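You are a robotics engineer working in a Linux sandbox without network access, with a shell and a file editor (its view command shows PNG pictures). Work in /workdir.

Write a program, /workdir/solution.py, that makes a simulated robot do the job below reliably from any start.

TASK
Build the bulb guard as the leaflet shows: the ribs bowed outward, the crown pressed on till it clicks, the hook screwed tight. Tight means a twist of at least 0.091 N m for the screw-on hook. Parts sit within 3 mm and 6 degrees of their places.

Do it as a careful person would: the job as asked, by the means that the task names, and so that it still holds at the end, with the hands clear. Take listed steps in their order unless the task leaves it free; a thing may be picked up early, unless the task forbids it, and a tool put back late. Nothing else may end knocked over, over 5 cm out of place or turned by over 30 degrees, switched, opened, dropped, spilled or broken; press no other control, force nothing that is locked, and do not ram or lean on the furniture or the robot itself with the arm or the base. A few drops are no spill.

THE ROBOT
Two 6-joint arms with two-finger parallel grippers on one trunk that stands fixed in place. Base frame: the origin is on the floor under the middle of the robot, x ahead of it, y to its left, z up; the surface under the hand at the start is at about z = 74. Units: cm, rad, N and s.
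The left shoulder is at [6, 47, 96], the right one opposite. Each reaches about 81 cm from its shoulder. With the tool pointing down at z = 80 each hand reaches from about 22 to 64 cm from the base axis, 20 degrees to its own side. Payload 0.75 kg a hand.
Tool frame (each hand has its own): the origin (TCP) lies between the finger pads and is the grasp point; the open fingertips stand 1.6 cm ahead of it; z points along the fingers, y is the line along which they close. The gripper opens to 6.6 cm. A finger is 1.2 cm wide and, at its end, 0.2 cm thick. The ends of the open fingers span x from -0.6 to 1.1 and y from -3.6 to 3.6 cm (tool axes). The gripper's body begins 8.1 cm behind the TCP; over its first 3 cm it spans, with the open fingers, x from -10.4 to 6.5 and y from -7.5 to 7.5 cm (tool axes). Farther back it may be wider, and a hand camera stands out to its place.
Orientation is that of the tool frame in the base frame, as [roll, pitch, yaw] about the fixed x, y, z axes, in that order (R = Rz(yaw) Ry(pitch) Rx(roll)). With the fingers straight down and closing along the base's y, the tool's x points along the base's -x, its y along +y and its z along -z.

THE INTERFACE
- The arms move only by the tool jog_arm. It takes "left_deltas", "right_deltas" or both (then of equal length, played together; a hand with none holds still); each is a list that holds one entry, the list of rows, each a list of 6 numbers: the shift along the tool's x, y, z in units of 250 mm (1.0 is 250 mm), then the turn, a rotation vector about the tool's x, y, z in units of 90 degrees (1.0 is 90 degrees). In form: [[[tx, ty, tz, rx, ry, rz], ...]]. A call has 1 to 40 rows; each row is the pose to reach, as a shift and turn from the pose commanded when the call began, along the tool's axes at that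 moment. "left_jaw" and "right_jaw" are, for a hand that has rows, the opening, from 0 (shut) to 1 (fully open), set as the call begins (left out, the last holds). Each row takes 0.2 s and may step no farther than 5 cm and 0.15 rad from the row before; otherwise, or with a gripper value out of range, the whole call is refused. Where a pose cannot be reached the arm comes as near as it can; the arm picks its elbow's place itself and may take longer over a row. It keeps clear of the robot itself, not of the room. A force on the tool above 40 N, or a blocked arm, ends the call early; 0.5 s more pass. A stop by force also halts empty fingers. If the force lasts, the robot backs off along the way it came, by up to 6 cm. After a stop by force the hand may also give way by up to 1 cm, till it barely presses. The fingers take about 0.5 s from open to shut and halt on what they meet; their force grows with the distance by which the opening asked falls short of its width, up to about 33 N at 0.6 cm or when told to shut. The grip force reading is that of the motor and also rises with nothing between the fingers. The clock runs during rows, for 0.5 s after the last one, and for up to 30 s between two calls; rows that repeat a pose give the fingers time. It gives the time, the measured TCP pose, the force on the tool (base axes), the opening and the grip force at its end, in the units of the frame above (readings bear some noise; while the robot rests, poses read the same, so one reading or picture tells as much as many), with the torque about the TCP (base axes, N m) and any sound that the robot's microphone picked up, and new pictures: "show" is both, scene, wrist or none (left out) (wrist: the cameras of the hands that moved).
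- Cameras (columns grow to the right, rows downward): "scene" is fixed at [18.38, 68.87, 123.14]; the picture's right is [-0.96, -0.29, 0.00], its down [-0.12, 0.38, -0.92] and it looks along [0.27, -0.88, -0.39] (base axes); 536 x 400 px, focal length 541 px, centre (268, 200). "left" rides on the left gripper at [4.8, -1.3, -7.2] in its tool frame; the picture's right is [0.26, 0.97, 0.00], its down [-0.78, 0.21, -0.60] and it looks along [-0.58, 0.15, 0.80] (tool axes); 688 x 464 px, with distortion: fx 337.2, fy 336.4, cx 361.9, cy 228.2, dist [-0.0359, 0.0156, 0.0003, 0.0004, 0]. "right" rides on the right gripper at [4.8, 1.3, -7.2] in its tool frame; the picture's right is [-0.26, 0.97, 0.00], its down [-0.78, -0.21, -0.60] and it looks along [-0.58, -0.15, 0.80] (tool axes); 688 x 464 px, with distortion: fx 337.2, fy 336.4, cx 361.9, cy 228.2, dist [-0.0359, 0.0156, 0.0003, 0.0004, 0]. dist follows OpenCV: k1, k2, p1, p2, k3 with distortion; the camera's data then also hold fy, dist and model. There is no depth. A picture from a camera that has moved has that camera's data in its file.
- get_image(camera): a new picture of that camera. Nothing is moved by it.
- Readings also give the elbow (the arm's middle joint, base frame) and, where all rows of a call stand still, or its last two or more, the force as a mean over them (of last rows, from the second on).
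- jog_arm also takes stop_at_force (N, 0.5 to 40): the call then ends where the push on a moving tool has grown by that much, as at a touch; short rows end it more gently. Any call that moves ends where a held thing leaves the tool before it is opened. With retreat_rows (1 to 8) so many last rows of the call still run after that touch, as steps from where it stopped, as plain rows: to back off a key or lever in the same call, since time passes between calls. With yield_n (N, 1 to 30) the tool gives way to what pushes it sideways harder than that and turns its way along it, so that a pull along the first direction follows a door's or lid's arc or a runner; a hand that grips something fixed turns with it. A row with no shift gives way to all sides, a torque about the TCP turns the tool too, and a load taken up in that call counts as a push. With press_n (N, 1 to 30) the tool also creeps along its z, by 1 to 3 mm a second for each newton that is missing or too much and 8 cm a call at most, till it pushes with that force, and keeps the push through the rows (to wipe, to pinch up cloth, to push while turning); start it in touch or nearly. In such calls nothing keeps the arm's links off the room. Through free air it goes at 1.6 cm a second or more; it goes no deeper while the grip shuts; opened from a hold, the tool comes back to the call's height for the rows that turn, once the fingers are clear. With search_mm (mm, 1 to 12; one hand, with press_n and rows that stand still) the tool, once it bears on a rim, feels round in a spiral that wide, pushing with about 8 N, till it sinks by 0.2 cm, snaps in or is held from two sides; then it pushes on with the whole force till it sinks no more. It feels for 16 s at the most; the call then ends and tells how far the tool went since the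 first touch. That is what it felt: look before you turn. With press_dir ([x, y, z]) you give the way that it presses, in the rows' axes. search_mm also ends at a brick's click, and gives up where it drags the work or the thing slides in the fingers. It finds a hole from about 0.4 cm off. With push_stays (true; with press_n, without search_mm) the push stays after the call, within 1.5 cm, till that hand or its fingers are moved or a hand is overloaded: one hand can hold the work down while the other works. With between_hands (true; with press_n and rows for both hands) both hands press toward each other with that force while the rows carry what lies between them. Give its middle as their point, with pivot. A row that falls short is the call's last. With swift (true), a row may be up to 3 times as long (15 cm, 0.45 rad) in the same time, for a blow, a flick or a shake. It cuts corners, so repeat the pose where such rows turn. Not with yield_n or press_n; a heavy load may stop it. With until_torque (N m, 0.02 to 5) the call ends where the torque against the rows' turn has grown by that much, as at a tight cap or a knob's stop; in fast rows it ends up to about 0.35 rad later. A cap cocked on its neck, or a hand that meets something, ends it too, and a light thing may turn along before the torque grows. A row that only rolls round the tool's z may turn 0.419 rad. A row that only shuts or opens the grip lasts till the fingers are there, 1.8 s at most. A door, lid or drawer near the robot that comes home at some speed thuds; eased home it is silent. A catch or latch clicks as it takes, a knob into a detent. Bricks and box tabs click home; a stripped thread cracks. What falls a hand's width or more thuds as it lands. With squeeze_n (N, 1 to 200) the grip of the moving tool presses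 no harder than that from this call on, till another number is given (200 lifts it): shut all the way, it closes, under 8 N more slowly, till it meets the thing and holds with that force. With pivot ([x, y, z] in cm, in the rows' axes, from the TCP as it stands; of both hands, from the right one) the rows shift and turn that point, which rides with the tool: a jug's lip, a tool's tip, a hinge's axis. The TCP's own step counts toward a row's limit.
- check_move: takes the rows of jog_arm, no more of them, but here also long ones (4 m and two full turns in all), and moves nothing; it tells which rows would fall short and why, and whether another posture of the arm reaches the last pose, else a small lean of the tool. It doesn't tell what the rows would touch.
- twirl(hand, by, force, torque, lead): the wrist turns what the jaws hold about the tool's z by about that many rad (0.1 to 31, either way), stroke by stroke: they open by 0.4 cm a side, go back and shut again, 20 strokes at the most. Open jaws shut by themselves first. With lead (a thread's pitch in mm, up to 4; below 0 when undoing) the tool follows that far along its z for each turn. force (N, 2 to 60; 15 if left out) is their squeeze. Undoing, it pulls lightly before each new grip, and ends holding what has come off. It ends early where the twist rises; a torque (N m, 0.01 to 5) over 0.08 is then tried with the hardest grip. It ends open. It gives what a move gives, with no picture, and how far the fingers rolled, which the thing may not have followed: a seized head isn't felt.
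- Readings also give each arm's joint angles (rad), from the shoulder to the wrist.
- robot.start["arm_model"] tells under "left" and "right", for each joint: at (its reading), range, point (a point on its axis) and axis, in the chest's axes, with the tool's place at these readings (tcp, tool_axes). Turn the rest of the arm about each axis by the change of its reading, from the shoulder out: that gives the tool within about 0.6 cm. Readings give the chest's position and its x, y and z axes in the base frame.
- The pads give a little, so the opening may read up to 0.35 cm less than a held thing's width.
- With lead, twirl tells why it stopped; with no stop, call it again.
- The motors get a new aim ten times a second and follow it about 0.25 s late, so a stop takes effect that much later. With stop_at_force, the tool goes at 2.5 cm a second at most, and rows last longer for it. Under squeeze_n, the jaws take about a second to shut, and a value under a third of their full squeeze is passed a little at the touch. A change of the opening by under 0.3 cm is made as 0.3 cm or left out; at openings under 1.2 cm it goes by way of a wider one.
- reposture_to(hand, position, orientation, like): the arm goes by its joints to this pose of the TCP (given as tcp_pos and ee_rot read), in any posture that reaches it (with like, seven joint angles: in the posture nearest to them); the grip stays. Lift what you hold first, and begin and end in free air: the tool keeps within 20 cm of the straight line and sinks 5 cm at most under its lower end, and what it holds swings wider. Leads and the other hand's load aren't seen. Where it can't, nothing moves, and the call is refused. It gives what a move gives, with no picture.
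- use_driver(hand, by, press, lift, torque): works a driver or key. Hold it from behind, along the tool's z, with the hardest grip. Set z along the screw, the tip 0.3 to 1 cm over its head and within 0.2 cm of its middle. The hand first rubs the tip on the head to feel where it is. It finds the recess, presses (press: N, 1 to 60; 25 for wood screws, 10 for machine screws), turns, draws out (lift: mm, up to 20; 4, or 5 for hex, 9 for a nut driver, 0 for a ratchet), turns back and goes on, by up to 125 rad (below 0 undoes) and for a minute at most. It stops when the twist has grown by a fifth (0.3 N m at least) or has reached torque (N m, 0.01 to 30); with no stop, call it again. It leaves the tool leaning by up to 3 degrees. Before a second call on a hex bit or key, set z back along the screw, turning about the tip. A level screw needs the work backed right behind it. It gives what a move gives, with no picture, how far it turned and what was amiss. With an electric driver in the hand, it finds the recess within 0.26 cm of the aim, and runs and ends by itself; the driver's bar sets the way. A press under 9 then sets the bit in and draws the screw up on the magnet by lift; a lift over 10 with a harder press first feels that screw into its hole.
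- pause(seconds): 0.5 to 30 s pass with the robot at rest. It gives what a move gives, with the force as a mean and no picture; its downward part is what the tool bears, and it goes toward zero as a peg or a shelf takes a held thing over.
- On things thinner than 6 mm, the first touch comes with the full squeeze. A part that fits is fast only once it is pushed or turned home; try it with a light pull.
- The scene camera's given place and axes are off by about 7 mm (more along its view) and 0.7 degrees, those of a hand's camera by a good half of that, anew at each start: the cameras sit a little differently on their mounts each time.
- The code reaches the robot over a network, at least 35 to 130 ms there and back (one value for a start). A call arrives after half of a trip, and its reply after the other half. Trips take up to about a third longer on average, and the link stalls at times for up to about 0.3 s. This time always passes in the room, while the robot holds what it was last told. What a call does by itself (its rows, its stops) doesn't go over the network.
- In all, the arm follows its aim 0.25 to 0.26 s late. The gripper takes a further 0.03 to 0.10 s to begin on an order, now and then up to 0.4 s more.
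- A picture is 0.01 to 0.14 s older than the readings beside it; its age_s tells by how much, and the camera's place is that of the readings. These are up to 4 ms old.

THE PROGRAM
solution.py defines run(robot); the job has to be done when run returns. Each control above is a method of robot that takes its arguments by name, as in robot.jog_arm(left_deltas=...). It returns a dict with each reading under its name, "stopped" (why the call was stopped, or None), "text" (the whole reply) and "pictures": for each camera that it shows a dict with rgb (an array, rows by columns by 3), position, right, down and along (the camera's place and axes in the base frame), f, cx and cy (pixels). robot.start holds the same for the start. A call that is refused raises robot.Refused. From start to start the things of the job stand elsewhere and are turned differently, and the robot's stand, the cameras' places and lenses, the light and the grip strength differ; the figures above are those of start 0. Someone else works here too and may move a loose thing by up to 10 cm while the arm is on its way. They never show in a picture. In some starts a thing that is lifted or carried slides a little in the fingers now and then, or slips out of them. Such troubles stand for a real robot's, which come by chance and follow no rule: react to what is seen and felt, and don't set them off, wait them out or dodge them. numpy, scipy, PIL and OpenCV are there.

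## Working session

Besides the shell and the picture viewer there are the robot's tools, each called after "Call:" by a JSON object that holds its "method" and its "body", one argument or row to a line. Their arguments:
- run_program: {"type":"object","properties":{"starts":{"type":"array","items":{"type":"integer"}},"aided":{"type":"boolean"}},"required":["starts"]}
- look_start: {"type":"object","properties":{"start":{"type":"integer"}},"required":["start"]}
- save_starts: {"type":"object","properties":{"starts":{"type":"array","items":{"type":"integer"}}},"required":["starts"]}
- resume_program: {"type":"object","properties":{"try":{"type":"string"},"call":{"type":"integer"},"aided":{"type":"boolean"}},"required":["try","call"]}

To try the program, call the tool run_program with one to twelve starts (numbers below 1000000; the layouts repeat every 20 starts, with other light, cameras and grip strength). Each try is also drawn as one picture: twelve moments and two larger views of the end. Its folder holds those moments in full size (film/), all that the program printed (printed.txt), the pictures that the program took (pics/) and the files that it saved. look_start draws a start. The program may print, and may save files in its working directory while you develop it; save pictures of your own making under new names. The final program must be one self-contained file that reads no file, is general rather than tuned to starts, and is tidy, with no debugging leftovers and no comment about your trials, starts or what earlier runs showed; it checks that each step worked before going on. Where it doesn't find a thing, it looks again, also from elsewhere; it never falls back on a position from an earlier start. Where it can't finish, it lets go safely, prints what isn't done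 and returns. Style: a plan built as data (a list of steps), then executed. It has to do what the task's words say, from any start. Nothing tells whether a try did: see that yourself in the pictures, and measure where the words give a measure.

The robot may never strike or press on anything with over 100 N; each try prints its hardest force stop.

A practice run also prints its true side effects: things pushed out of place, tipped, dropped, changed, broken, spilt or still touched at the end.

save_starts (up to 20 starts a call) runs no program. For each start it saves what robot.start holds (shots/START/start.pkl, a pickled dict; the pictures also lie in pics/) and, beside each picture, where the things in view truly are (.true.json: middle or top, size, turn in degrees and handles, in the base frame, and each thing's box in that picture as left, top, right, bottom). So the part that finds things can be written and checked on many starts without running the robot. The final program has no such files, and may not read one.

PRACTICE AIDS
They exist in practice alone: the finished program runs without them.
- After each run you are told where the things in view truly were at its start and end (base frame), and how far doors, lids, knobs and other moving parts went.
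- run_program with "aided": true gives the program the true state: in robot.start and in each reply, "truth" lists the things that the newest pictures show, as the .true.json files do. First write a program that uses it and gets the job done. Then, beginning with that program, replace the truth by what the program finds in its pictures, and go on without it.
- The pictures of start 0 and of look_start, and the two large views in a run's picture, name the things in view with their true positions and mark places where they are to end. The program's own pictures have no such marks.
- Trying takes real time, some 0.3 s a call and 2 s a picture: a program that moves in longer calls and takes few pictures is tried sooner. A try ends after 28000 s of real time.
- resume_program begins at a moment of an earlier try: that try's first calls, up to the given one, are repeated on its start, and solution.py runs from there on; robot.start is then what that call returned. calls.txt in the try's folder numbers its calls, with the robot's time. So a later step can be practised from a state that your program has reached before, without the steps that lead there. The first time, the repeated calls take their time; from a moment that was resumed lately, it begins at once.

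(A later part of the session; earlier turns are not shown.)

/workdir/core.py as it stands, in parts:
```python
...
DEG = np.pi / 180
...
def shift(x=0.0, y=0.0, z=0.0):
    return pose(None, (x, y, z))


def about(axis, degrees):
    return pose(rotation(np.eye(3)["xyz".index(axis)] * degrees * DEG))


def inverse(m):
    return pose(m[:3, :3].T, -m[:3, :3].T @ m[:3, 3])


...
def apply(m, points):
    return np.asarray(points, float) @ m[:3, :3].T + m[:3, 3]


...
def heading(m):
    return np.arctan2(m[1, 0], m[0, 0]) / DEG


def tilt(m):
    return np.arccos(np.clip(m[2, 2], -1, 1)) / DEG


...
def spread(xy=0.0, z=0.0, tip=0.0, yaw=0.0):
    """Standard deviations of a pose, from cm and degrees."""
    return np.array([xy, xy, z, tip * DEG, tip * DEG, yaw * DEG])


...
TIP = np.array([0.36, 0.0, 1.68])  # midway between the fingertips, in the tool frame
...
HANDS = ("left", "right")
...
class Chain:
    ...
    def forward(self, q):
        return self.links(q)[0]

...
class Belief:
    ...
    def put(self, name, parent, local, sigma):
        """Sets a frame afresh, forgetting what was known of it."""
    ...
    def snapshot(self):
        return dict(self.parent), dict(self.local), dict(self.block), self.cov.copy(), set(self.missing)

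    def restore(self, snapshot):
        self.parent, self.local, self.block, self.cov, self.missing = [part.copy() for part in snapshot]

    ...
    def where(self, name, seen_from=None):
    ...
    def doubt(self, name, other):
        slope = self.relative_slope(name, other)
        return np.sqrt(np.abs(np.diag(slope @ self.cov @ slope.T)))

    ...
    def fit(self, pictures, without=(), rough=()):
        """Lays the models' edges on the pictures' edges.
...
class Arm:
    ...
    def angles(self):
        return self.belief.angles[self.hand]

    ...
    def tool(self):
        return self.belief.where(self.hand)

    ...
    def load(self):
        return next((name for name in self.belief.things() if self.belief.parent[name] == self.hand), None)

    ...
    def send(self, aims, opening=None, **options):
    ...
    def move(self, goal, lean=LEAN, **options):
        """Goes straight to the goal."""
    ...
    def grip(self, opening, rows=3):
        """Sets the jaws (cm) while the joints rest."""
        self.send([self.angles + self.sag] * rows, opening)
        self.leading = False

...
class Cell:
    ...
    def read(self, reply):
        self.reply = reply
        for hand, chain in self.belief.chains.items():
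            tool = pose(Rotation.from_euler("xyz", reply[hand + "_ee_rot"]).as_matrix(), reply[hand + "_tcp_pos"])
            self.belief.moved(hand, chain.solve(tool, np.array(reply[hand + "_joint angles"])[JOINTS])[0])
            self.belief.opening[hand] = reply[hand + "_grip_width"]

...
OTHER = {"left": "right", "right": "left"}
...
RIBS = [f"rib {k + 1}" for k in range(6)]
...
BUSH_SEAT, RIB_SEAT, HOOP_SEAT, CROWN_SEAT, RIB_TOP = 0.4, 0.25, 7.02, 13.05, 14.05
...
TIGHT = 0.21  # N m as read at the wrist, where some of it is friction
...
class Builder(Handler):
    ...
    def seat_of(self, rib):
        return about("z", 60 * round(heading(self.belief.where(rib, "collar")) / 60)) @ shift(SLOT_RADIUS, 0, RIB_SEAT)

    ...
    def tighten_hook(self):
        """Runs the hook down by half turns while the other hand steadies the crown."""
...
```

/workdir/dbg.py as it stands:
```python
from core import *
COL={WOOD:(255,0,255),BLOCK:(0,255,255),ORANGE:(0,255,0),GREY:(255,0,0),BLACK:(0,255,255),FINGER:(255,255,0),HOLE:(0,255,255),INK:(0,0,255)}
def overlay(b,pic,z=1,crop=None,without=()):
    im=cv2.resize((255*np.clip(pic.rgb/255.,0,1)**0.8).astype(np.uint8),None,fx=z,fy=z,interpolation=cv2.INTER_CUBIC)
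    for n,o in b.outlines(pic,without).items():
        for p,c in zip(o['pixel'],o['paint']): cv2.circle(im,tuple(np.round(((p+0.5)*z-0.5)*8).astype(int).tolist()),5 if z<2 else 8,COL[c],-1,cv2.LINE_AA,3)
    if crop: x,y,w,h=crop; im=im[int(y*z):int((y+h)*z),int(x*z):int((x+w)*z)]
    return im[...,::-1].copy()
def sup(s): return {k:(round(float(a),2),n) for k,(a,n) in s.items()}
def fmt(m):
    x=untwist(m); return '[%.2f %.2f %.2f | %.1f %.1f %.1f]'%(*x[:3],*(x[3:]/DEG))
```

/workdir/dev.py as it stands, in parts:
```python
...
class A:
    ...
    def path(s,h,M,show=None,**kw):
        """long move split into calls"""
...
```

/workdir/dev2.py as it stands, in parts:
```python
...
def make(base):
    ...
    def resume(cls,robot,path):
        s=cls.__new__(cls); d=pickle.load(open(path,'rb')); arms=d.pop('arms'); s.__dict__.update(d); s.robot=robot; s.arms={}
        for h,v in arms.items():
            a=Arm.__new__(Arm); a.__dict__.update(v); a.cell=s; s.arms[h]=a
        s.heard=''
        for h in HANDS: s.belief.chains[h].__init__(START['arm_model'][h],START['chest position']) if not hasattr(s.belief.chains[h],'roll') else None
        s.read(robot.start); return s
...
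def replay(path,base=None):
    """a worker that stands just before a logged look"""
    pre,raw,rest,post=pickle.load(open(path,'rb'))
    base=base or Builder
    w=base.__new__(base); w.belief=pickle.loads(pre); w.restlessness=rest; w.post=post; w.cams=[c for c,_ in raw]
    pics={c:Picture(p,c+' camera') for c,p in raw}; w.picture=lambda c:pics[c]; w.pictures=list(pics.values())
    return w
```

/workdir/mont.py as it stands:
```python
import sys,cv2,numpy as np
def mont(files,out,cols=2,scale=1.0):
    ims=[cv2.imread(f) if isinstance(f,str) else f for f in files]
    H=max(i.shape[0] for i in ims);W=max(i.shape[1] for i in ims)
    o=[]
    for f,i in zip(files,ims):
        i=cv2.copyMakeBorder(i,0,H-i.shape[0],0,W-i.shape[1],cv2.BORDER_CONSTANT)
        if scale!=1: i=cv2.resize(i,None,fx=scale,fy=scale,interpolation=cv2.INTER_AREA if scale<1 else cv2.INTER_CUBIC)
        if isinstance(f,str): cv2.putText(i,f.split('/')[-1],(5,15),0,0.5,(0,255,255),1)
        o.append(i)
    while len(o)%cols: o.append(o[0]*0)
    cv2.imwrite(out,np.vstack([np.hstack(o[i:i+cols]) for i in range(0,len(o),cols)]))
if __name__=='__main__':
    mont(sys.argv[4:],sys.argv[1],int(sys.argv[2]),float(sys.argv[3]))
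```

View /workdir/runs/048_start102/o0639_l.jpg

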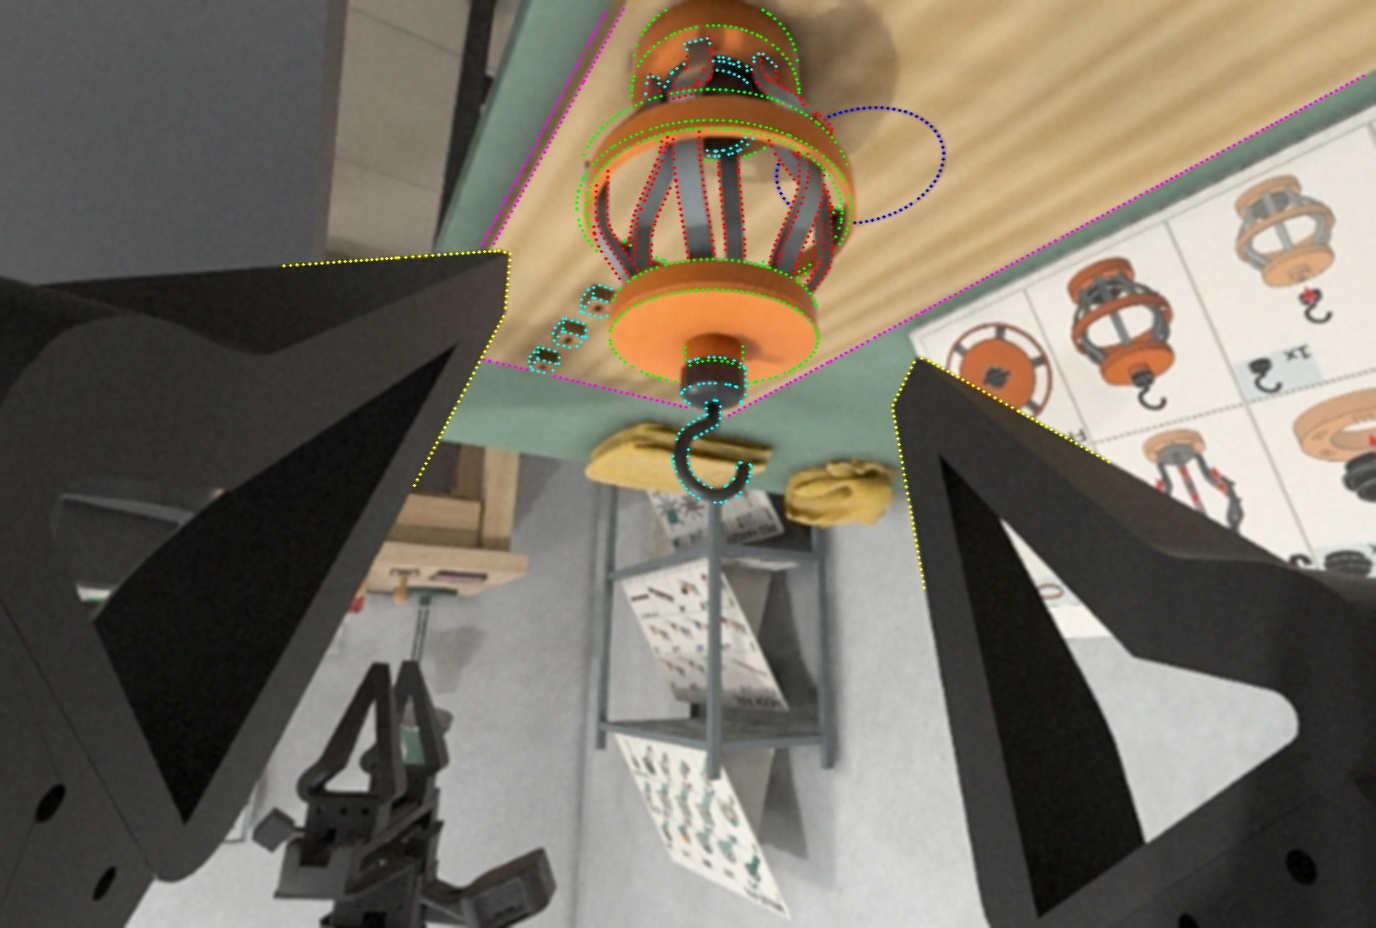

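View /workdir/my/m1.jpg

```text
The path /workdir/my/m1.jpg does not exist. Please provide a valid path.
```

```bash
cd /workdir; cat > t17.py <<'EOF'
from dev2 import *
import glob,re
for run in sys.argv[1:]:
    marks=dict((int(a),int(b)) for a,b in re.findall(r'M(\d+)@(\d+)',open('runs/%s/printed.txt'%run).read()))
    print(run,marks)
    for f in sorted(glob.glob('runs/%s/l[0-9]*.pkl'%run)):
        n=int(f[-8:-4])
        if n<marks[9]-3: continue
        w=replay(f); b=w.post
        if b.parent['hoop']!='collar': continue
        b.put('hoop','collar',shift(z=HOOP_SEAT),spread(0.25,0.15,2))
        s=b.fit(w.pictures)
        if 'hoop' in s and s['hoop'][1]>60:
            C=b.where('collar'); H=b.where('hoop')
            print(n,w.cams,'hoop',(H[:3,3]-apply(C,(0,0,HOOP_SEAT))),'tilt %.1f'%tilt(b.local['hoop']),sup(s)['hoop'],'doubt',b.doubt('hoop','collar')[:2], 'crown' , b.parent['crown'])
EOF
python3 t17.py 048_start102
```

```text
048_start102 {0: 18, 1: 45, 2: 83, 3: 122, 4: 166, 5: 206, 6: 245, 7: 300, 8: 346, 9: 386, 10: 440, 11: 538, 12: 627, 13: 635, 14: 641}
385 ['left'] hoop [ 0.03 -0.04 -0.03] tilt 0.9 (0.92, 241) doubt [0.02 0.02] crown board
415 ['right', 'left'] hoop [ 0.03 -0.04  0.  ] tilt 0.3 (0.96, 190) doubt [0.03 0.03] crown right
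422 ['right', 'left'] hoop [ 0.02 -0.03  0.01] tilt 0.3 (0.97, 194) doubt [0.02 0.03] crown right
431 ['right', 'left'] hoop [ 0.01 -0.04  0.02] tilt 0.5 (0.96, 215) doubt [0.02 0.02] crown right
439 ['right'] hoop [ 0.02 -0.02  0.03] tilt 0.9 (1.0, 72) doubt [0.03 0.03] crown collar
445 ['right'] hoop [-0.01 -0.01  0.02] tilt 0.3 (0.96, 69) doubt [0.14 0.08] crown collar
494 ['right'] hoop [-0.01 -0.02  0.03] tilt 0.7 (0.93, 74) doubt [0.02 0.04] crown collar
499 ['left', 'right'] hoop [ 0.01 -0.01  0.02] tilt 0.2 (0.98, 216) doubt [0.02 0.02] crown collar
503 ['left', 'right'] hoop [ 0.01 -0.01  0.02] tilt 0.2 (0.96, 219) doubt [0.02 0.02] crown collar
507 ['left', 'right'] hoop [0.09 0.04 0.05] tilt 0.5 (0.96, 181) doubt [0.03 0.03] crown collar
517 ['right', 'left'] hoop [0.13 0.07 0.09] tilt 0.5 (0.91, 181) doubt [0.03 0.03] crown collar
523 ['right', 'left'] hoop [0.13 0.08 0.08] tilt 0.5 (0.93, 180) doubt [0.03 0.03] crown collar
527 ['left', 'right'] hoop [0.   0.01 0.03] tilt 0.4 (0.94, 209) doubt [0.03 0.02] crown collar
530 ['left', 'right'] hoop [0.01 0.   0.03] tilt 0.6 (0.97, 197) doubt [0.02 0.02] crown collar
541 ['left', 'right'] hoop [0.   0.01 0.03] tilt 0.6 (0.97, 197) doubt [0.02 0.02] crown collar
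549 ['right'] hoop [-0.   -0.02 -0.02] tilt 0.3 (0.97, 61) doubt [0.04 0.02] crown collar
556 ['right'] hoop [ 0.01 -0.    0.02] tilt 1.1 (0.99, 82) doubt [0.03 0.02] crown collar
562 ['right'] hoop [ 0.01 -0.01  0.03] tilt 1.1 (1.0, 78) doubt [0.03 0.02] crown collar
569 ['right'] hoop [ 0.19  0.33 -0.09] tilt 0.1 (0.59, 69) doubt [0.05 0.03] crown collar
575 ['right'] hoop [ 0.19  0.34 -0.1 ] tilt 0.5 (0.68, 63) doubt [0.05 0.03] crown collar
582 ['right'] hoop [ 0.   -0.    0.03] tilt 1.2 (0.96, 77) doubt [0.03 0.02] crown collar
588 ['right'] hoop [ 0.19  0.35 -0.11] tilt 0.3 (0.64, 61) doubt [0.05 0.03] crown collar
595 ['right'] hoop [ 0.19  0.32 -0.11] tilt 0.3 (0.67, 67) doubt [0.05 0.02] crown collar
601 ['right'] hoop [ 0.21  0.34 -0.12] tilt 0.4 (0.71, 68) doubt [0.05 0.03] crown collar
610 ['right'] hoop [ 0.19  0.31 -0.14] tilt 0.4 (0.71, 66) doubt [0.05 0.03] crown collar
619 ['right'] hoop [ 0.19  0.3  -0.12] tilt 0.3 (0.67, 73) doubt [0.05 0.03] crown collar
639 ['left'] hoop [ 0.3  -0.08  0.07] tilt 0.8 (0.98, 125) doubt [0.07 0.07] crown collar
```

```bash
cd /workdir; cat > t17.py <<'EOF'
from dev2 import *
import glob,re
for run in sys.argv[1:]:
    marks=dict((int(a),int(b)) for a,b in re.findall(r'M(\d+)@(\d+)',open('runs/%s/printed.txt'%run).read()))
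    print(run,marks[9],marks[10],marks[11],marks[12])
    for f in sorted(glob.glob('runs/%s/l[0-9]*.pkl'%run)):
        n=int(f[-8:-4])
        if n<marks[10]+30: continue
        w=replay(f); b=w.post
        if b.parent['hoop']!='collar': continue
        snap=b.snapshot(); best=(0,)
        for dx,dy in ((0,0),(.3,0),(-.3,0),(0,.3),(0,-.3)):
            b.restore(snap)
            b.put('hoop','collar',shift(dx,dy,HOOP_SEAT),spread(0.12,0.03,0.5))
            s=b.fit(w.pictures)
            if 'hoop' in s and s['hoop'][1]>50 and s['hoop'][0]>best[0]+0.02:
                C=b.where('collar'); H=b.where('hoop')
                best=(s['hoop'][0],n,w.cams,'hoop',(H[:3,3]-apply(C,(0,0,HOOP_SEAT)))[:2],s['hoop'][1],'collar',C[:3,3],'tilt %.1f'%tilt(C),'crown',b.where('crown')[:3,3])
            if best[0]>0.93: break
        if best[0]: print('%.2f'%best[0],*best[1:])
EOF
python3 t17.py 048_start102 048_start108 
```

```text
048_start102 386 440 538 627
0.96 494 ['right'] hoop [ 0.   -0.02] 72 collar [33.05  0.28 75.98] tilt 0.0 crown [33.07  0.28 89.03]
0.99 499 ['left', 'right'] hoop [ 0.   -0.01] 216 collar [33.06  0.27 75.98] tilt 0.0 crown [33.07  0.26 89.04]
0.97 503 ['left', 'right'] hoop [ 0.01 -0.01] 218 collar [33.05  0.28 75.98] tilt 0.0 crown [33.07  0.27 89.04]
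0.95 507 ['left', 'right'] hoop [0.04 0.02] 183 collar [33.03  0.27 75.99] tilt 0.1 crown [33.07  0.27 89.04]
0.97 517 ['right', 'left'] hoop [0.05 0.01] 181 collar [33.19  0.33 76.  ] tilt 0.9 crown [33.05  0.2  89.05]
0.93 523 ['right', 'left'] hoop [0.08 0.03] 176 collar [33.21  0.29 76.02] tilt 1.3 crown [33.    0.11 89.07]
0.92 527 ['left', 'right'] hoop [ 0.01 -0.03] 217 collar [33.15  0.32 75.97] tilt 0.3 crown [33.12  0.27 89.02]
0.95 530 ['left', 'right'] hoop [ 0.01 -0.02] 199 collar [33.06  0.27 75.99] tilt 0.1 crown [33.06  0.24 89.04]
0.95 541 ['left', 'right'] hoop [ 0.   -0.02] 198 collar [32.94  0.25 75.92] tilt 0.1 crown [33.    0.25 88.97]
0.95 549 ['right'] hoop [ 0.   -0.01] 61 collar [32.99  0.26 75.92] tilt 0.4 crown [32.93  0.23 88.97]
0.99 556 ['right'] hoop [ 0.01 -0.  ] 80 collar [33.14  0.4  76.  ] tilt 1.5 crown [32.88  0.21 89.04]
0.97 562 ['right'] hoop [ 0.01 -0.01] 75 collar [33.3   0.43 76.05] tilt 2.3 crown [32.87  0.15 89.09]
0.99 569 ['right'] hoop [ 0.   -0.04] 78 collar [33.45  0.29 76.06] tilt 2.2 crown [32.98  0.18 89.1 ]
0.95 575 ['right'] hoop [ 0.01 -0.  ] 77 collar [33.51  0.33 76.07] tilt 2.5 crown [33.    0.14 89.11]
0.97 582 ['right'] hoop [ 0.   -0.01] 79 collar [33.56  0.32 76.09] tilt 2.5 crown [33.03  0.14 89.12]
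0.99 588 ['right'] hoop [ 0.01 -0.01] 73 collar [33.62  0.35 76.1 ] tilt 2.9 crown [33.03  0.1  89.13]
1.00 595 ['right'] hoop [ 0.   -0.02] 78 collar [33.6   0.25 76.09] tilt 2.6 crown [33.05  0.13 89.13]
1.00 601 ['right'] hoop [0.01 0.  ] 78 collar [33.62  0.3  76.11] tilt 2.9 crown [33.01  0.11 89.14]
0.99 610 ['right'] hoop [-0.   -0.02] 73 collar [33.53  0.15 76.09] tilt 2.6 crown [32.97  0.11 89.13]
1.00 619 ['right'] hoop [ 0.   -0.04] 78 collar [33.55  0.1  76.09] tilt 2.4 crown [33.03  0.15 89.13]
0.95 639 ['left'] hoop [ 0.33 -0.11] 125 collar [33.21  0.44 76.01] tilt 0.0 crown [33.22  0.43 89.05]
048_start108 474 541 607 713
0.97 571 ['left', 'right'] hoop [ 0.11 -0.06] 216 collar [34.63 -0.62 75.96] tilt 0.0 crown [34.66 -0.62 89.03]
0.99 575 ['left', 'right'] hoop [ 0.12 -0.06] 225 collar [34.62 -0.61 75.96] tilt 0.0 crown [34.65 -0.61 89.03]
0.99 579 ['left', 'right'] hoop [ 0.15 -0.04] 196 collar [34.62 -0.62 75.97] tilt 0.1 crown [34.66 -0.61 89.03]
0.97 586 ['right', 'left'] hoop [ 0.16 -0.03] 222 collar [34.73 -0.54 76.  ] tilt 0.5 crown [34.66 -0.59 89.07]
0.97 594 ['right', 'left'] hoop [ 0.17 -0.03] 209 collar [34.78 -0.63 76.01] tilt 0.2 crown [34.76 -0.65 89.07]
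0.77 598 ['left', 'right'] hoop [ 0.11 -0.09] 237 collar [34.69 -0.7  75.94] tilt 0.3 crown [34.75 -0.64 89.01]
0.94 601 ['left', 'right'] hoop [ 0.12 -0.07] 220 collar [34.69 -0.72 75.93] tilt 0.3 crown [34.74 -0.67 89.  ]
0.95 610 ['left', 'right'] hoop [ 0.13 -0.08] 228 collar [34.68 -0.89 75.92] tilt 0.4 crown [34.73 -0.8  88.99]
0.95 616 ['right'] hoop [ 0.13 -0.07] 106 collar [34.71 -0.8  75.92] tilt 0.4 crown [34.65 -0.82 88.99]
1.00 624 ['right'] hoop [ 0.13 -0.08] 105 collar [34.92 -0.88 75.98] tilt 1.4 crown [34.66 -1.02 89.05]
0.99 631 ['right'] hoop [ 0.13 -0.09] 107 collar [35.11 -1.06 76.01] tilt 1.8 crown [34.75 -1.08 89.07]
0.99 638 ['right'] hoop [ 0.13 -0.08] 97 collar [35.21 -1.09 76.04] tilt 2.0 crown [34.79 -1.1  89.11]
0.99 644 ['right'] hoop [ 0.13 -0.08] 104 collar [35.2  -1.09 76.05] tilt 2.1 crown [34.76 -1.06 89.12]
1.00 651 ['right'] hoop [ 0.13 -0.07] 103 collar [35.22 -1.01 76.07] tilt 2.3 crown [34.73 -1.07 89.13]
0.98 658 ['right'] hoop [ 0.13 -0.09] 103 collar [35.25 -1.02 76.07] tilt 2.4 crown [34.76 -1.15 89.13]
0.97 666 ['right'] hoop [ 0.12 -0.08] 109 collar [35.14 -1.14 76.05] tilt 2.0 crown [34.72 -1.11 89.11]
0.99 672 ['right'] hoop [ 0.13 -0.08] 100 collar [35.15 -1.12 76.06] tilt 2.4 crown [34.65 -1.14 89.13]
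0.95 679 ['right'] hoop [ 0.13 -0.08] 99 collar [35.05 -1.16 76.06] tilt 2.3 crown [34.57 -1.1  89.13]
0.88 698 ['right'] hoop [ 0.12 -0.1 ] 89 collar [34.72 -1.26 76.05] tilt 2.0 crown [34.36 -1.03 89.11]
0.94 725 ['left'] hoop [ 0.31 -0.09] 145 collar [34.47  0.26 75.99] tilt 0.0 crown [34.49  0.24 89.06]
0.96 730 ['right'] hoop [0.37 0.02] 136 collar [34.44  0.24 75.97] tilt 0.0 crown [34.47  0.22 89.04]
```

```bash
cd /workdir; cat > t18.py <<'EOF'
from dev2 import *
import glob,re
def ribs(w,b):
    for r in RIBS:
        b.put(r,'collar',w.seat_of(r),np.array([0.03,0.03,0.02,0.5*DEG,1.5*DEG,1*DEG]))
    b.put('hoop','collar',b.local['hoop'],spread(0.1,0.03,0.5))
    s=b.fit(w.pictures)
    out=[]
    for r in RIBS:
        d=apply(inverse(w.seat_of(r))@b.local[r],(1.35,0,6.9))[0]-1.35
        out.append('%5.2f'%d if r in s and b.doubt(r,'collar')[4]<0.5*DEG and s[r][0]>0.75 else '    .')
    return ' '.join(out)
for run in sys.argv[1:]:
    marks=dict((int(a),int(b)) for a,b in re.findall(r'M(\d+)@(\d+)',open('runs/%s/printed.txt'%run).read()))
    print(run,marks[9],marks[10],marks[11],marks[12])
    for f in sorted(glob.glob('runs/%s/l[0-9]*.pkl'%run)):
        n=int(f[-8:-4])
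        if n<marks[9]-3: continue
        w=replay(f); b=w.belief=w.post
        if b.parent['hoop']!='collar' or (len(w.cams)<2 and marks[9]<n<marks[12]): continue
        print(n,ribs(w,b),'hoop',b.local['hoop'][:2,3],'tilt %.1f'%tilt(b.where('collar')),'crown',b.where('crown','collar')[:3,3])
EOF
python3 t18.py 048_start111 048_start103
```

```text
048_start111 475 529 600 700
474 -0.20  0.11 -0.11  0.19     . -0.18 hoop [-0.24  0.07] tilt 0.0 crown [-7.08 23.36  0.  ]
505 -0.19  0.10 -0.06     . -0.08 -0.17 hoop [-0.26  0.08] tilt 0.0 crown [-0.    0.08 15.41]
512 -0.18  0.10 -0.06     . -0.08 -0.17 hoop [-0.26  0.08] tilt 0.0 crown [ 0.16  0.05 14.62]
522     .  0.06 -0.02     . -0.05 -0.15 hoop [-0.26  0.07] tilt 0.0 crown [-0.19  0.07 13.21]
559 -0.26  0.04 -0.06  0.06     .     . hoop [-0.19  0.02] tilt 0.0 crown [-0.02  0.03 13.07]
563     .  0.04 -0.02  0.06     .     . hoop [-0.18  0.01] tilt 0.0 crown [-0.02  0.03 13.07]
567     .     . -0.03  0.05     .     . hoop [-0.2   0.01] tilt 0.1 crown [-0.02  0.03 13.07]
577     .     . -0.04  0.09     .     . hoop [-0.21  0.01] tilt 1.2 crown [-0.02  0.03 13.06]
585     .     . -0.03  0.03     .     . hoop [-0.21  0.02] tilt 1.0 crown [-0.02  0.03 13.06]
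589     .     . -0.03     .     .     . hoop [-0.19  0.03] tilt 0.4 crown [-0.03  0.03 13.07]
592     .     . -0.03  0.02     .     . hoop [-0.19  0.02] tilt 0.4 crown [-0.03  0.03 13.07]
603     .     . -0.03  0.02     .     . hoop [-0.17  0.04] tilt 1.4 crown [-0.03  0.03 13.07]
711 -0.23 -0.01     .     .     . -0.07 hoop [-0.16  0.03] tilt 0.0 crown [-0.03  0.03 13.07]
048_start103 463 506 571 672
462  0.06  0.07  0.08  0.03     .  0.05 hoop [-0.01  0.01] tilt 0.0 crown [ 7.97 17.65  0.  ]
487  0.06  0.09  0.01     .  0.08  0.07 hoop [ 0.01 -0.  ] tilt 0.0 crown [-0.02  0.03 15.56]
491  0.06  0.09  0.08     .  0.07  0.07 hoop [ 0.   -0.01] tilt 0.0 crown [ 0.1  -0.01 14.54]
499  0.06  0.08  0.07     .  0.03  0.01 hoop [-0.   -0.01] tilt 0.0 crown [-0.09  0.04 13.24]
533     .     .     .  0.05  0.05  0.01 hoop [-0.02 -0.01] tilt 0.0 crown [ 0.01 -0.01 13.05]
537     .     .     .  0.03  0.02  0.02 hoop [-0.02 -0.01] tilt 0.0 crown [ 0.   -0.01 13.06]
541 -0.01     .     .  0.07  0.08  0.04 hoop [ 0.15 -0.  ] tilt 0.1 crown [ 0.   -0.01 13.05]
550     .     .     .  0.07     .  0.05 hoop [-0.02 -0.  ] tilt 0.8 crown [ 0.   -0.01 13.06]
558 -0.01     .     .  0.01     .  0.03 hoop [-0.01  0.  ] tilt 1.0 crown [ 0.01 -0.01 13.06]
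562     .     .     .  0.02     .     . hoop [0.   0.01] tilt 0.5 crown [ 0.   -0.01 13.07]
565     .     .     .     .  0.03  0.00 hoop [-0.01 -0.  ] tilt 0.6 crown [ 0.   -0.01 13.07]
574     .     .     .  0.01  0.03  0.00 hoop [-0.  0.] tilt 0.6 crown [ 0.   -0.01 13.07]
684     .  0.06     .     .     .     . hoop [ 0.01 -0.01] tilt 0.0 crown [ 0.01 -0.   13.07]
689     .     . -0.18 -0.00     .     . hoop [0.25 0.14] tilt 0.0 crown [ 0.   -0.   13.07]
```

```bash
cd /workdir; cat > t19.py <<'EOF'
from dev2 import *
import glob,re
from t18 import ribs
for d in sorted(glob.glob('runs/048_*')+glob.glob('runs/046_*')):
    marks=dict((int(a),int(b)) for a,b in re.findall(r'M(\d+)@(\d+)',open(d+'/printed.txt').read()))
    fs=[f for f in sorted(glob.glob(d+'/l[0-9]*.pkl')) if int(f[-8:-4])<=marks[9]][-3:]
    print(d)
    for f in fs:
        w=replay(f); b=w.belief=w.post
        H=b.where('hoop','collar'); 
        hand=b.parent['hoop']
        if hand in HANDS:
            T=b.where(hand,'collar'); tip=apply(T,TIP); az=np.arctan2(tip[1],tip[0]); R=about('z',-az/DEG)
        Hh=R@H
        print('  ',f[-8:-4],'hoop(grip axes)',Hh[:3,3],'axis',Hh[:2,2]/DEG,'az %.0f'%(az/DEG),'lean %.0f'%(180-tilt(T)), ribs(w,b) if hand not in HANDS else '')
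EOF
sed -i 's/^for run in sys.argv\[1:\]:/for run in sys.argv[1:]*(__name__=="__main__"):/' t18.py; python3 t19.py
```

```text
runs/046_start40
   0454 hoop(grip axes) [ 0.05  0.03 10.92] axis [-0.18  0.02] az -93 lean 1 
   0460 hoop(grip axes) [ 0.11  0.05 10.11] axis [-0.17  0.14] az -93 lean 0 
   0464 hoop(grip axes) [0.02 0.02 7.03] axis [-0.3   0.43] az -93 lean 0  0.03  0.04  0.10  0.04     .  0.08
runs/046_start41
   0407 hoop(grip axes) [ 0.03 -0.01 10.75] axis [-0.16 -0.04] az 94 lean 1 
   0410 hoop(grip axes) [-0.06 -0.02 10.02] axis [ 0.09 -0.09] az 94 lean 0 
   0414 hoop(grip axes) [-0.2   0.07  6.92] axis [-0.65  0.84] az 94 lean 0 -0.16 -0.05     . -0.08  0.11     .
runs/046_start50
   0444 hoop(grip axes) [-0.01 -0.01 10.91] axis [ 0.42 -0.37] az 94 lean 0 
   0450 hoop(grip axes) [0.07 0.04 9.99] axis [0.37 0.  ] az 94 lean 0 
   0454 hoop(grip axes) [-0.02 -0.03  6.97] axis [-0.68  0.05] az 94 lean 0  0.07  0.07     .  0.07  0.06  0.05
runs/048_start100
   0597 hoop(grip axes) [-0.04  0.14 10.75] axis [ 0.04 -0.08] az 88 lean 1 
   0601 hoop(grip axes) [-0.07  0.17 10.06] axis [-0.03 -0.12] az 88 lean 1 
   0605 hoop(grip axes) [-0.07  0.03  7.03] axis [-0.65  0.35] az 88 lean 1  0.04 -0.00  0.03  0.10  0.13     .
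runs/048_start101
   0536 hoop(grip axes) [-0.08 -0.1  10.81] axis [0.03 0.32] az -27 lean 1 
   0542 hoop(grip axes) [-0.03  0.   10.01] axis [ 0.01 -0.02] az -26 lean 1 
   0546 hoop(grip axes) [-0.03 -0.08  7.01] axis [-0.7 -0.1] az -26 lean 1  0.08  0.01     .  0.13  0.10  0.01
runs/048_start102
   0378 hoop(grip axes) [ 0.08  0.11 10.81] axis [ 0.05 -0.18] az -92 lean 1 
   0381 hoop(grip axes) [ 0.09 -0.03 10.06] axis [ 0.18 -0.26] az -94 lean 1 
   0385 hoop(grip axes) [-0.03  0.03  7.  ] axis [-0.23  0.73] az -94 lean 1  0.06  0.05  0.06  0.07     .  0.06
runs/048_start103
   0455 hoop(grip axes) [ 0.04 -0.01 10.77] axis [-0.21 -0.21] az -93 lean 1 
   0458 hoop(grip axes) [ 0.16  0.05 10.02] axis [ 0.1 -0. ] az -93 lean 1 
   0462 hoop(grip axes) [-0.01 -0.01  7.  ] axis [-0.39  0.22] az -93 lean 1  0.06  0.07  0.08  0.03     .  0.05
runs/048_start104
   0486 hoop(grip axes) [-0.   -0.05 10.68] axis [-0.45  0.14] az -94 lean 1 
   0489 hoop(grip axes) [-0.14 -0.12 10.03] axis [-0.02 -0.21] az -95 lean 1 
   0493 hoop(grip axes) [0.   0.02 7.04] axis [-0.49  0.48] az -95 lean 1  0.05  0.06  0.09  0.06  0.08     .
runs/048_start105
   0455 hoop(grip axes) [ 0.13 -0.06 10.84] axis [ 0.   -0.19] az -154 lean 1 
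   0460 hoop(grip axes) [ 0.14  0.03 10.06] axis [ 0.34 -0.36] az -153 lean 1 
   0464 hoop(grip axes) [ 0.03 -0.03  7.01] axis [0.06 0.22] az -153 lean 1  0.04  0.09  0.13 -0.00     .  0.06
runs/048_start106
   0398 hoop(grip axes) [-0.08 -0.08 10.81] axis [0.02 0.06] az -34 lean 0 
   0404 hoop(grip axes) [-0.02 -0.19  9.89] axis [-0.17  0.91] az -35 lean 1 
   0408 hoop(grip axes) [-0.03 -0.14  7.  ] axis [-0.54 -0.32] az -35 lean 1  0.15  0.21  0.11  0.00     . -0.04
runs/048_start107
   0542 hoop(grip axes) [-0.16  0.03 10.96] axis [-0.01 -0.02] az 147 lean 1 
   0547 hoop(grip axes) [ 0.05 -0.04 10.01] axis [0.3  0.15] az 147 lean 1 
   0551 hoop(grip axes) [-0.04  0.03  6.97] axis [-0.41  0.15] az 147 lean 1  0.08  0.07  0.05  0.09     .  0.05
runs/048_start108
   0466 hoop(grip axes) [-0.01 -0.2  10.49] axis [-0.25 -0.11] az -35 lean 0 
   0469 hoop(grip axes) [-0.   -0.16  9.85] axis [-0.18 -0.15] az -35 lean 0 
   0473 hoop(grip axes) [-0.15  0.04  7.02] axis [-1.1   0.57] az -35 lean 0  0.16  0.02 -0.04 -0.32     . -0.03
runs/048_start109
   0629 hoop(grip axes) [-0.03  0.05 10.71] axis [ 0.24 -0.13] az 34 lean 1 
   0632 hoop(grip axes) [ 0.    0.03 10.06] axis [0.09 0.07] az 33 lean 1 
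   0636 hoop(grip axes) [ 0.01 -0.03  6.99] axis [-0.79  0.62] az 33 lean 1  0.10  0.08     .  0.10  0.05  0.01
runs/048_start110
   0461 hoop(grip axes) [-0.02  0.07 10.81] axis [ 0.14 -0.55] az -86 lean 1 
   0465 hoop(grip axes) [0.03 0.08 9.97] axis [ 0.21 -0.31] az -86 lean 1 
   0469 hoop(grip axes) [0.01 0.04 6.94] axis [-0.32  1.47] az -86 lean 1  0.00  0.14     . -0.03 -0.05  0.07
runs/048_start111
   0464 hoop(grip axes) [-0.06 -0.14 10.76] axis [ 0.08 -0.07] az -35 lean 0 
   0470 hoop(grip axes) [-0.14 -0.06  9.68] axis [-0.09 -0.24] az -34 lean 0 
   0474 hoop(grip axes) [-0.24 -0.08  7.03] axis [-1.55 -0.11] az -34 lean 0 -0.20  0.11 -0.11  0.19     . -0.18
```

```bash
cd /workdir; python3 mont.py my/m1.jpg 2 0.55 runs/048_start110/o0669_r.jpg runs/048_start110/o0678_r.jpg runs/048_start110/o0705_r.jpg runs/048_start110/o0720_r.jpg; cat > t20.py <<'EOF'
from dev2 import *
import glob,re
for run in sys.argv[1:]:
    marks=dict((int(a),int(b)) for a,b in re.findall(r'M(\d+)@(\d+)',open('runs/%s/printed.txt'%run).read()))
    print(run,marks[10],marks[11],marks[12])
    for f in sorted(glob.glob('runs/%s/l[0-9]*.pkl'%run)):
        n=int(f[-8:-4])
        if n<marks[11]-25: continue
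        pre,raw,rest,b=pickle.load(open(f,'rb'))
        C=b.where('collar')
        print(n,'collar',C[:3,3],'axis',C[:2,2]/DEG,'yaw %.1f'%heading(C),'hook',b.where('hook','crown')[:3,3],'%.0f'%heading(b.where('hook','crown')),*['%s %s q %s'%(h[0],apply(b.where(h,'crown'),TIP),np.round(b.angles[h][5],2)) for h in HANDS])
EOF
python3 t20.py 048_start110
```

```text
048_start110 531 611 749
592 collar [38.33  0.36 76.21] axis [-1.04 -1.19] yaw 154.0 hook [0.18 0.05 4.24] -10 l [3.2  1.77 0.64] q -0.73 r [ 0.59 -0.04  4.76] q -2.5
597 collar [38.34  0.36 76.22] axis [-1.06 -1.17] yaw 154.0 hook [0.14 0.03 4.32] -9 l [3.2  1.77 0.64] q -0.73 r [ 0.55 -0.05  4.84] q -2.52
601 collar [38.23  0.19 76.31] axis [-0.02 -0.14] yaw 154.1 hook [ 0.01 -0.03  2.69] 53 l [3.2  1.73 0.64] q -0.73 r [0.24 0.29 3.23] q 2.68
604 collar [38.31  0.37 76.33] axis [-0.18 -0.36] yaw 154.1 hook [ 0.01 -0.03  2.7 ] 53 l [3.1  1.62 0.61] q -0.72 r [0.24 0.28 3.23] q 2.68
614 collar [38.21 -0.01 76.25] axis [0.1 0.7] yaw 153.7 hook [0.01 0.01 3.21] 55 l [3.25 1.7  0.88] q -0.72 r [0.22 0.27 3.24] q 2.69
621 collar [38.41  0.2  76.25] axis [-0.99 -0.53] yaw 153.2 hook [0.01 0.01 3.2 ] 55 l [3.04 1.84 0.6 ] q -0.73 r [-0.03 -0.18  3.83] q -0.43
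630 collar [38.48  0.39 76.25] axis [-1.   -1.77] yaw 153.1 hook [0.   0.   3.07] -95 l [3.09 1.94 0.67] q -0.73 r [-0.27 -0.53  2.77] q -0.93
639 collar [38.56  0.47 76.27] axis [-1.7  -2.35] yaw 152.4 hook [-0.01  0.01  3.03] 87 l [3.1  1.94 0.7 ] q -0.73 r [-0.04 -0.21  3.67] q -0.93
646 collar [38.65  0.52 76.28] axis [-1.85 -2.47] yaw 152.7 hook [-0.    0.01  2.99] -92 l [3.13 1.95 0.68] q -0.73 r [ 0.04 -0.3   4.17] q -0.93
653 collar [38.8   0.58 76.32] axis [-2.27 -3.  ] yaw 153.2 hook [-0.    0.01  2.92] 90 l [3.13 1.95 0.7 ] q -0.73 r [ 0.02 -0.31  4.12] q -0.92
660 collar [38.71  0.51 76.3 ] axis [-1.93 -2.42] yaw 152.3 hook [0.   0.01 2.86] -84 l [3.14 2.03 0.68] q -0.73 r [ 0.15 -0.39  4.15] q -0.94
669 collar [38.63  0.41 76.29] axis [-1.72 -2.56] yaw 152.8 hook [0.   0.01 2.79] 101 l [3.14 2.06 0.69] q -0.73 r [-0.08 -0.15  3.94] q -0.93
678 collar [38.61  0.4  76.29] axis [-1.86 -2.77] yaw 152.6 hook [0.   0.01 2.75] -77 l [3.18 2.09 0.67] q -0.73 r [-0.11 -0.3   2.81] q -0.93
705 collar [38.45  0.46 76.32] axis [-3.39 -2.4 ] yaw 152.6 hook [0.   0.01 2.71] 161 l [3.7  1.53 0.83] q -0.73 r [ 0.44 -0.02  4.13] q -1.91
720 collar [39.74  3.05 76.4 ] axis [-2.65 -3.93] yaw 142.8 hook [-0.    0.02  2.71] 161 l [2.56 2.01 1.38] q -0.73 r [-0.58 -0.89  5.1 ] q -2.32
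726 collar [39.9   3.11 76.41] axis [-3.25 -5.03] yaw 142.8 hook [-0.    0.02  2.71] 161 l [2.69 2.15 1.48] q -0.73 r [0.42 0.22 4.54] q -2.14
732 collar [39.96  3.15 76.42] axis [-3.62 -5.16] yaw 142.6 hook [-0.    0.02  2.7 ] 162 l [2.7  2.13 1.5 ] q -0.73 r [ 0.39 -0.1   3.07] q -2.14
```

View /workdir/my/m1.jpg

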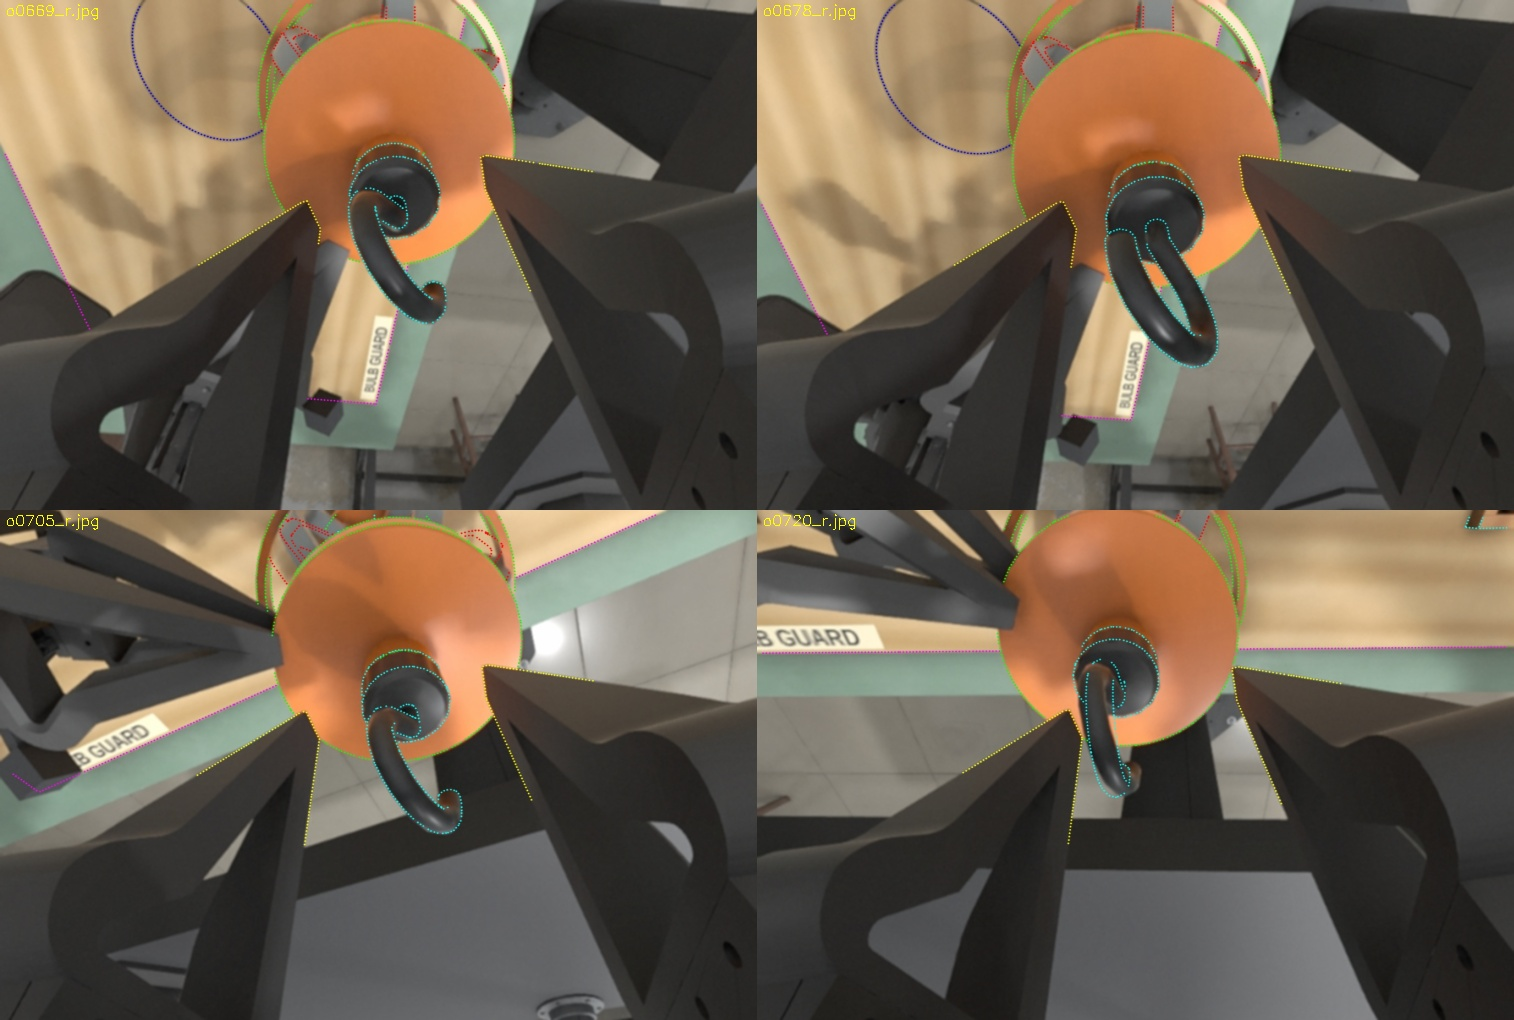

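```bash
cd /workdir; cat > solution.py <<'EOF'
import sys,time; sys.path.insert(0,'/workdir')
from dev2 import *
RESUME=('048_start108',11)
class W(make(Builder)):
    def tw(s,hand):
        z=s.arms[hand].chain.forward(s.arms[hand].angles)[:3,2]
        return -np.dot(s.reply[hand+'_wrist_torque'],z)
    def call(s,control,**a):
        r=super().call(control,**a)
        if control=='jog_arm' and s.turner+'_deltas' in a:
            h=s.turner; o=OTHER[h]
            print('%d n%d q %.2f tw %.3f z %.3f F %s | oF %s oT %s'%(s.n,len(a[h+'_deltas'][0]),s.arms[h].angles[5],s.tw(h),r[h+'_wrist_torque'][2],np.array(r[h+'_ft_force']),np.array(r[o+'_ft_force']),r[o+'_wrist_torque'][2]),r[h+'_grip_width']) if (s.loud or 'until_torque' in a) else None
        return r
    def show(s):
        r=s.robot.get_image(camera='scene'); t=r['truth']; t=t['things'] if isinstance(t,dict) else t
        print('    ',' '.join('%s %s y%s t%s'%(x['name'].split()[-1],x['centre'],x['yaw'],x['tilt']) for x in t if any(k in x['name'] for k in('hook','crown','collar','hoop'))))
    def is_tight(s,arm):
        s.loud=True; s.show()
        for _ in range(9):
            aim = arm.aim + 0.08 * arm.chain.roll
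            r=arm.send([(arm.aim + aim) / 2] + [aim] * 6); s.show()
            if r[arm.hand + "_wrist_torque"][2] > TIGHT: return True
        s.loud=False
        return False
def run(robot):
    w=W.resume(robot,'/workdir/runs/%s/mark_%d.pkl'%RESUME); w.loud=False
    w.tighten_hook()
    a=w.arms[w.turner]; o=w.arms[OTHER[w.turner]]
    a.grip(5.0); w.show(); a.move(a.tool@shift(z=-5.5),15,pace=1.0); w.show(); o.grip(o.opening+2.5); w.show(); o.move(o.tool@shift(z=-5.5),15,pace=1.0); w.show()
EOF
```

```text
(no output)
```

Call:
{"method": "resume_program", "body": {
  "try": "048_start108",
  "call": 607,
  "aided": true
}}

```text
start 108: the program ran to its end; ended at 1218 s after 117 calls; force stops 0; side effects: none; picture: runs/049_start108/film.png
truly, at the start (base frame, cm): guard collar middle [44.7, -2.0, 76.9], turned -92.0 degrees; holder bush middle [37.6, 11.2, 77.3], turned -92.0 degrees; curved guard rib middle [41.0, 18.6, 82.9], turned -2.0 degrees; curved guard rib middle [41.2, 24.8, 82.9], turned -2.0 degrees; curved guard rib middle [41.4, 31.0, 82.9], turned -2.0 degrees; curved guard rib middle [38.8, -22.4, 82.9], turned -2.0 degrees; curved guard rib middle [38.6, -28.6, 82.9], turned -2.0 degrees; curved guard rib middle [38.4, -34.8, 82.9], turned -2.0 degrees; guard hoop middle [52.7, 16.7, 76.8], turned -92.0 degrees; guard crown middle [52.6, -19.3, 77.7], turned -92.0 degrees; screw-on hook middle [37.3, -14.4, 78.9], turned -92.0 degrees; bulb guard jig board middle [44.7, -2.0, 75.6], turned -92.0 degrees; bulb guard leaflet middle [74.3, -14.9, 87.3], turned -89.0 degrees
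truly, at the end (base frame, cm): guard collar middle [34.4, -0.5, 76.9], turned -48.0 degrees; holder bush middle [34.4, -0.4, 77.7], turned -107.0 degrees; curved guard rib middle [38.6, 0.4, 83.2], turned 12.0 degrees; curved guard rib middle [36.0, 3.6, 83.2], turned 69.0 degrees; curved guard rib middle [31.8, 2.7, 83.3], turned 131.0 degrees; curved guard rib middle [37.3, -3.6, 83.2], turned -48.0 degrees; curved guard rib middle [33.2, -4.6, 83.2], turned -110.0 degrees; curved guard rib middle [30.4, -1.3, 83.3], turned -168.0 degrees; guard hoop middle [34.8, -0.6, 83.8], turned -176.0 degrees; guard crown middle [34.4, -0.5, 90.8], turned -49.0 degrees; screw-on hook middle [34.4, -0.5, 94.3], turned 179.0 degrees; bulb guard jig board middle [44.7, -2.0, 75.6], turned -92.0 degrees; bulb guard leaflet middle [74.3, -14.9, 87.3], turned -89.0 degrees
y-33.0 t3 hoop [34.7, -1.4, 84.1] y-160.0 t3 crown [34.5, -1.0, 91.1] y-33.0 t3 hook [34.4, -0.9, 94.6] y-154.0 t3
702 n7 q 0.23 tw 0.114 z 0.110 F [-3.  -4.9 -0.4] | oF [0.3 0.7 0.5] oT -0.05 2.32
     collar [34.4, -1.5, 77.2] y-36.0 t2 hoop [34.5, -1.2, 84.1] y-163.0 t2 crown [34.4, -0.9, 91.1] y-36.0 t2 hook [34.3, -0.8, 94.6] y-158.0 t2
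703 n7 q 0.30 tw 0.199 z 0.190 F [-0.2  2.2 -0.2] | oF [ 0.8 -0.3 -1. ] oT -0.08 2.32
     collar [34.4, -1.2, 77.1] y-38.0 t2 hoop [34.4, -1.0, 84.0] y-166.0 t2 crown [34.2, -0.8, 91.0] y-39.0 t2 hook [34.1, -0.7, 94.5] y-162.0 t2
704 n7 q 0.38 tw 0.156 z 0.150 F [1.6 6.3 1.6] | oF [-0.4 -1.2 -2.1] oT -0.03 2.32
     collar [34.5, -0.9, 77.0] y-40.0 t1 hoop [34.4, -0.9, 83.9] y-167.0 t1 crown [34.1, -0.7, 90.9] y-40.0 t1 hook [34.0, -0.7, 94.4] y-165.0 t2
705 n7 q 0.46 tw 0.145 z 0.140 F [-0.4  3.6  1.2] | oF [ 0.8 -1.9 -1.5] oT -0.02 2.32
     collar [34.5, -0.9, 77.0] y-40.0 t2 hoop [34.4, -0.9, 83.9] y-168.0 t2 crown [34.1, -0.7, 90.9] y-41.0 t2 hook [34.0, -0.7, 94.4] y-170.0 t2
706 n7 q 0.55 tw 0.158 z 0.150 F [-3.9 -3.4  0.5] | oF [ 0.5 -0.7  0.1] oT 0.01 2.32
     collar [34.5, -0.9, 77.1] y-42.0 t2 hoop [34.4, -0.9, 84.0] y-169.0 t2 crown [34.1, -0.7, 90.9] y-42.0 t2 hook [33.9, -0.6, 94.5] y-174.0 t2
707 n7 q 0.62 tw 0.178 z 0.170 F [-1.   5.2  0.3] | oF [ 2.  -2.2 -1.6] oT 0.03 2.32
     collar [34.5, -0.7, 77.1] y-45.0 t2 hoop [34.3, -0.7, 84.0] y-173.0 t2 crown [34.0, -0.6, 90.9] y-46.0 t2 hook [33.8, -0.5, 94.5] y-178.0 t2
708 n7 q 0.70 tw 0.248 z 0.230 F [-5.5 -0.6 -0.8] | oF [ 1.6 -3.9 -0.6] oT -0.04 2.32
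     collar [34.5, -0.5, 77.1] y-48.0 t3 hoop [34.2, -0.6, 84.0] y-176.0 t3 crown [33.8, -0.5, 91.0] y-49.0 t3 hook [33.6, -0.5, 94.5] y179.0 t3
strokes 10 2.32
709 n3 q 0.69 tw -0.003 z 0.000 F [ 5.4  6.5 -0.1] | oF [ 1.4 -0.1  0.2] oT 0.12 5.02
     collar [34.5, -0.5, 77.1] y-48.0 t3 hoop [34.2, -0.6, 84.0] y-176.0 t3 crown [33.8, -0.4, 90.9] y-49.0 t3 hook [33.5, -0.4, 94.5] y179.0 t3
710 n11 q 0.69 tw -0.010 z -0.010 F [-3.4 -4.3 -1.9] | oF [-0.7  0.3  1. ] oT 0.12 5.02
     collar [34.5, -0.5, 77.1] y-48.0 t3 hoop [34.2, -0.5, 84.0] y-176.0 t3 crown [33.8, -0.4, 90.9] y-49.0 t3 hook [33.5, -0.4, 94.5] y179.0 t3
     collar [34.4, -0.5, 76.9] y-48.0 t0 hoop [34.8, -0.6, 83.8] y-175.0 t2 crown [34.4, -0.5, 90.8] y-49.0 t0 hook [34.4, -0.5, 94.3] y179.0 t0
     collar [34.4, -0.5, 76.9] y-48.0 t0 hoop [34.8, -0.6, 83.8] y-176.0 t2 crown [34.4, -0.5, 90.8] y-49.0 t0 hook [34.4, -0.5, 94.3] y179.0 t0
```

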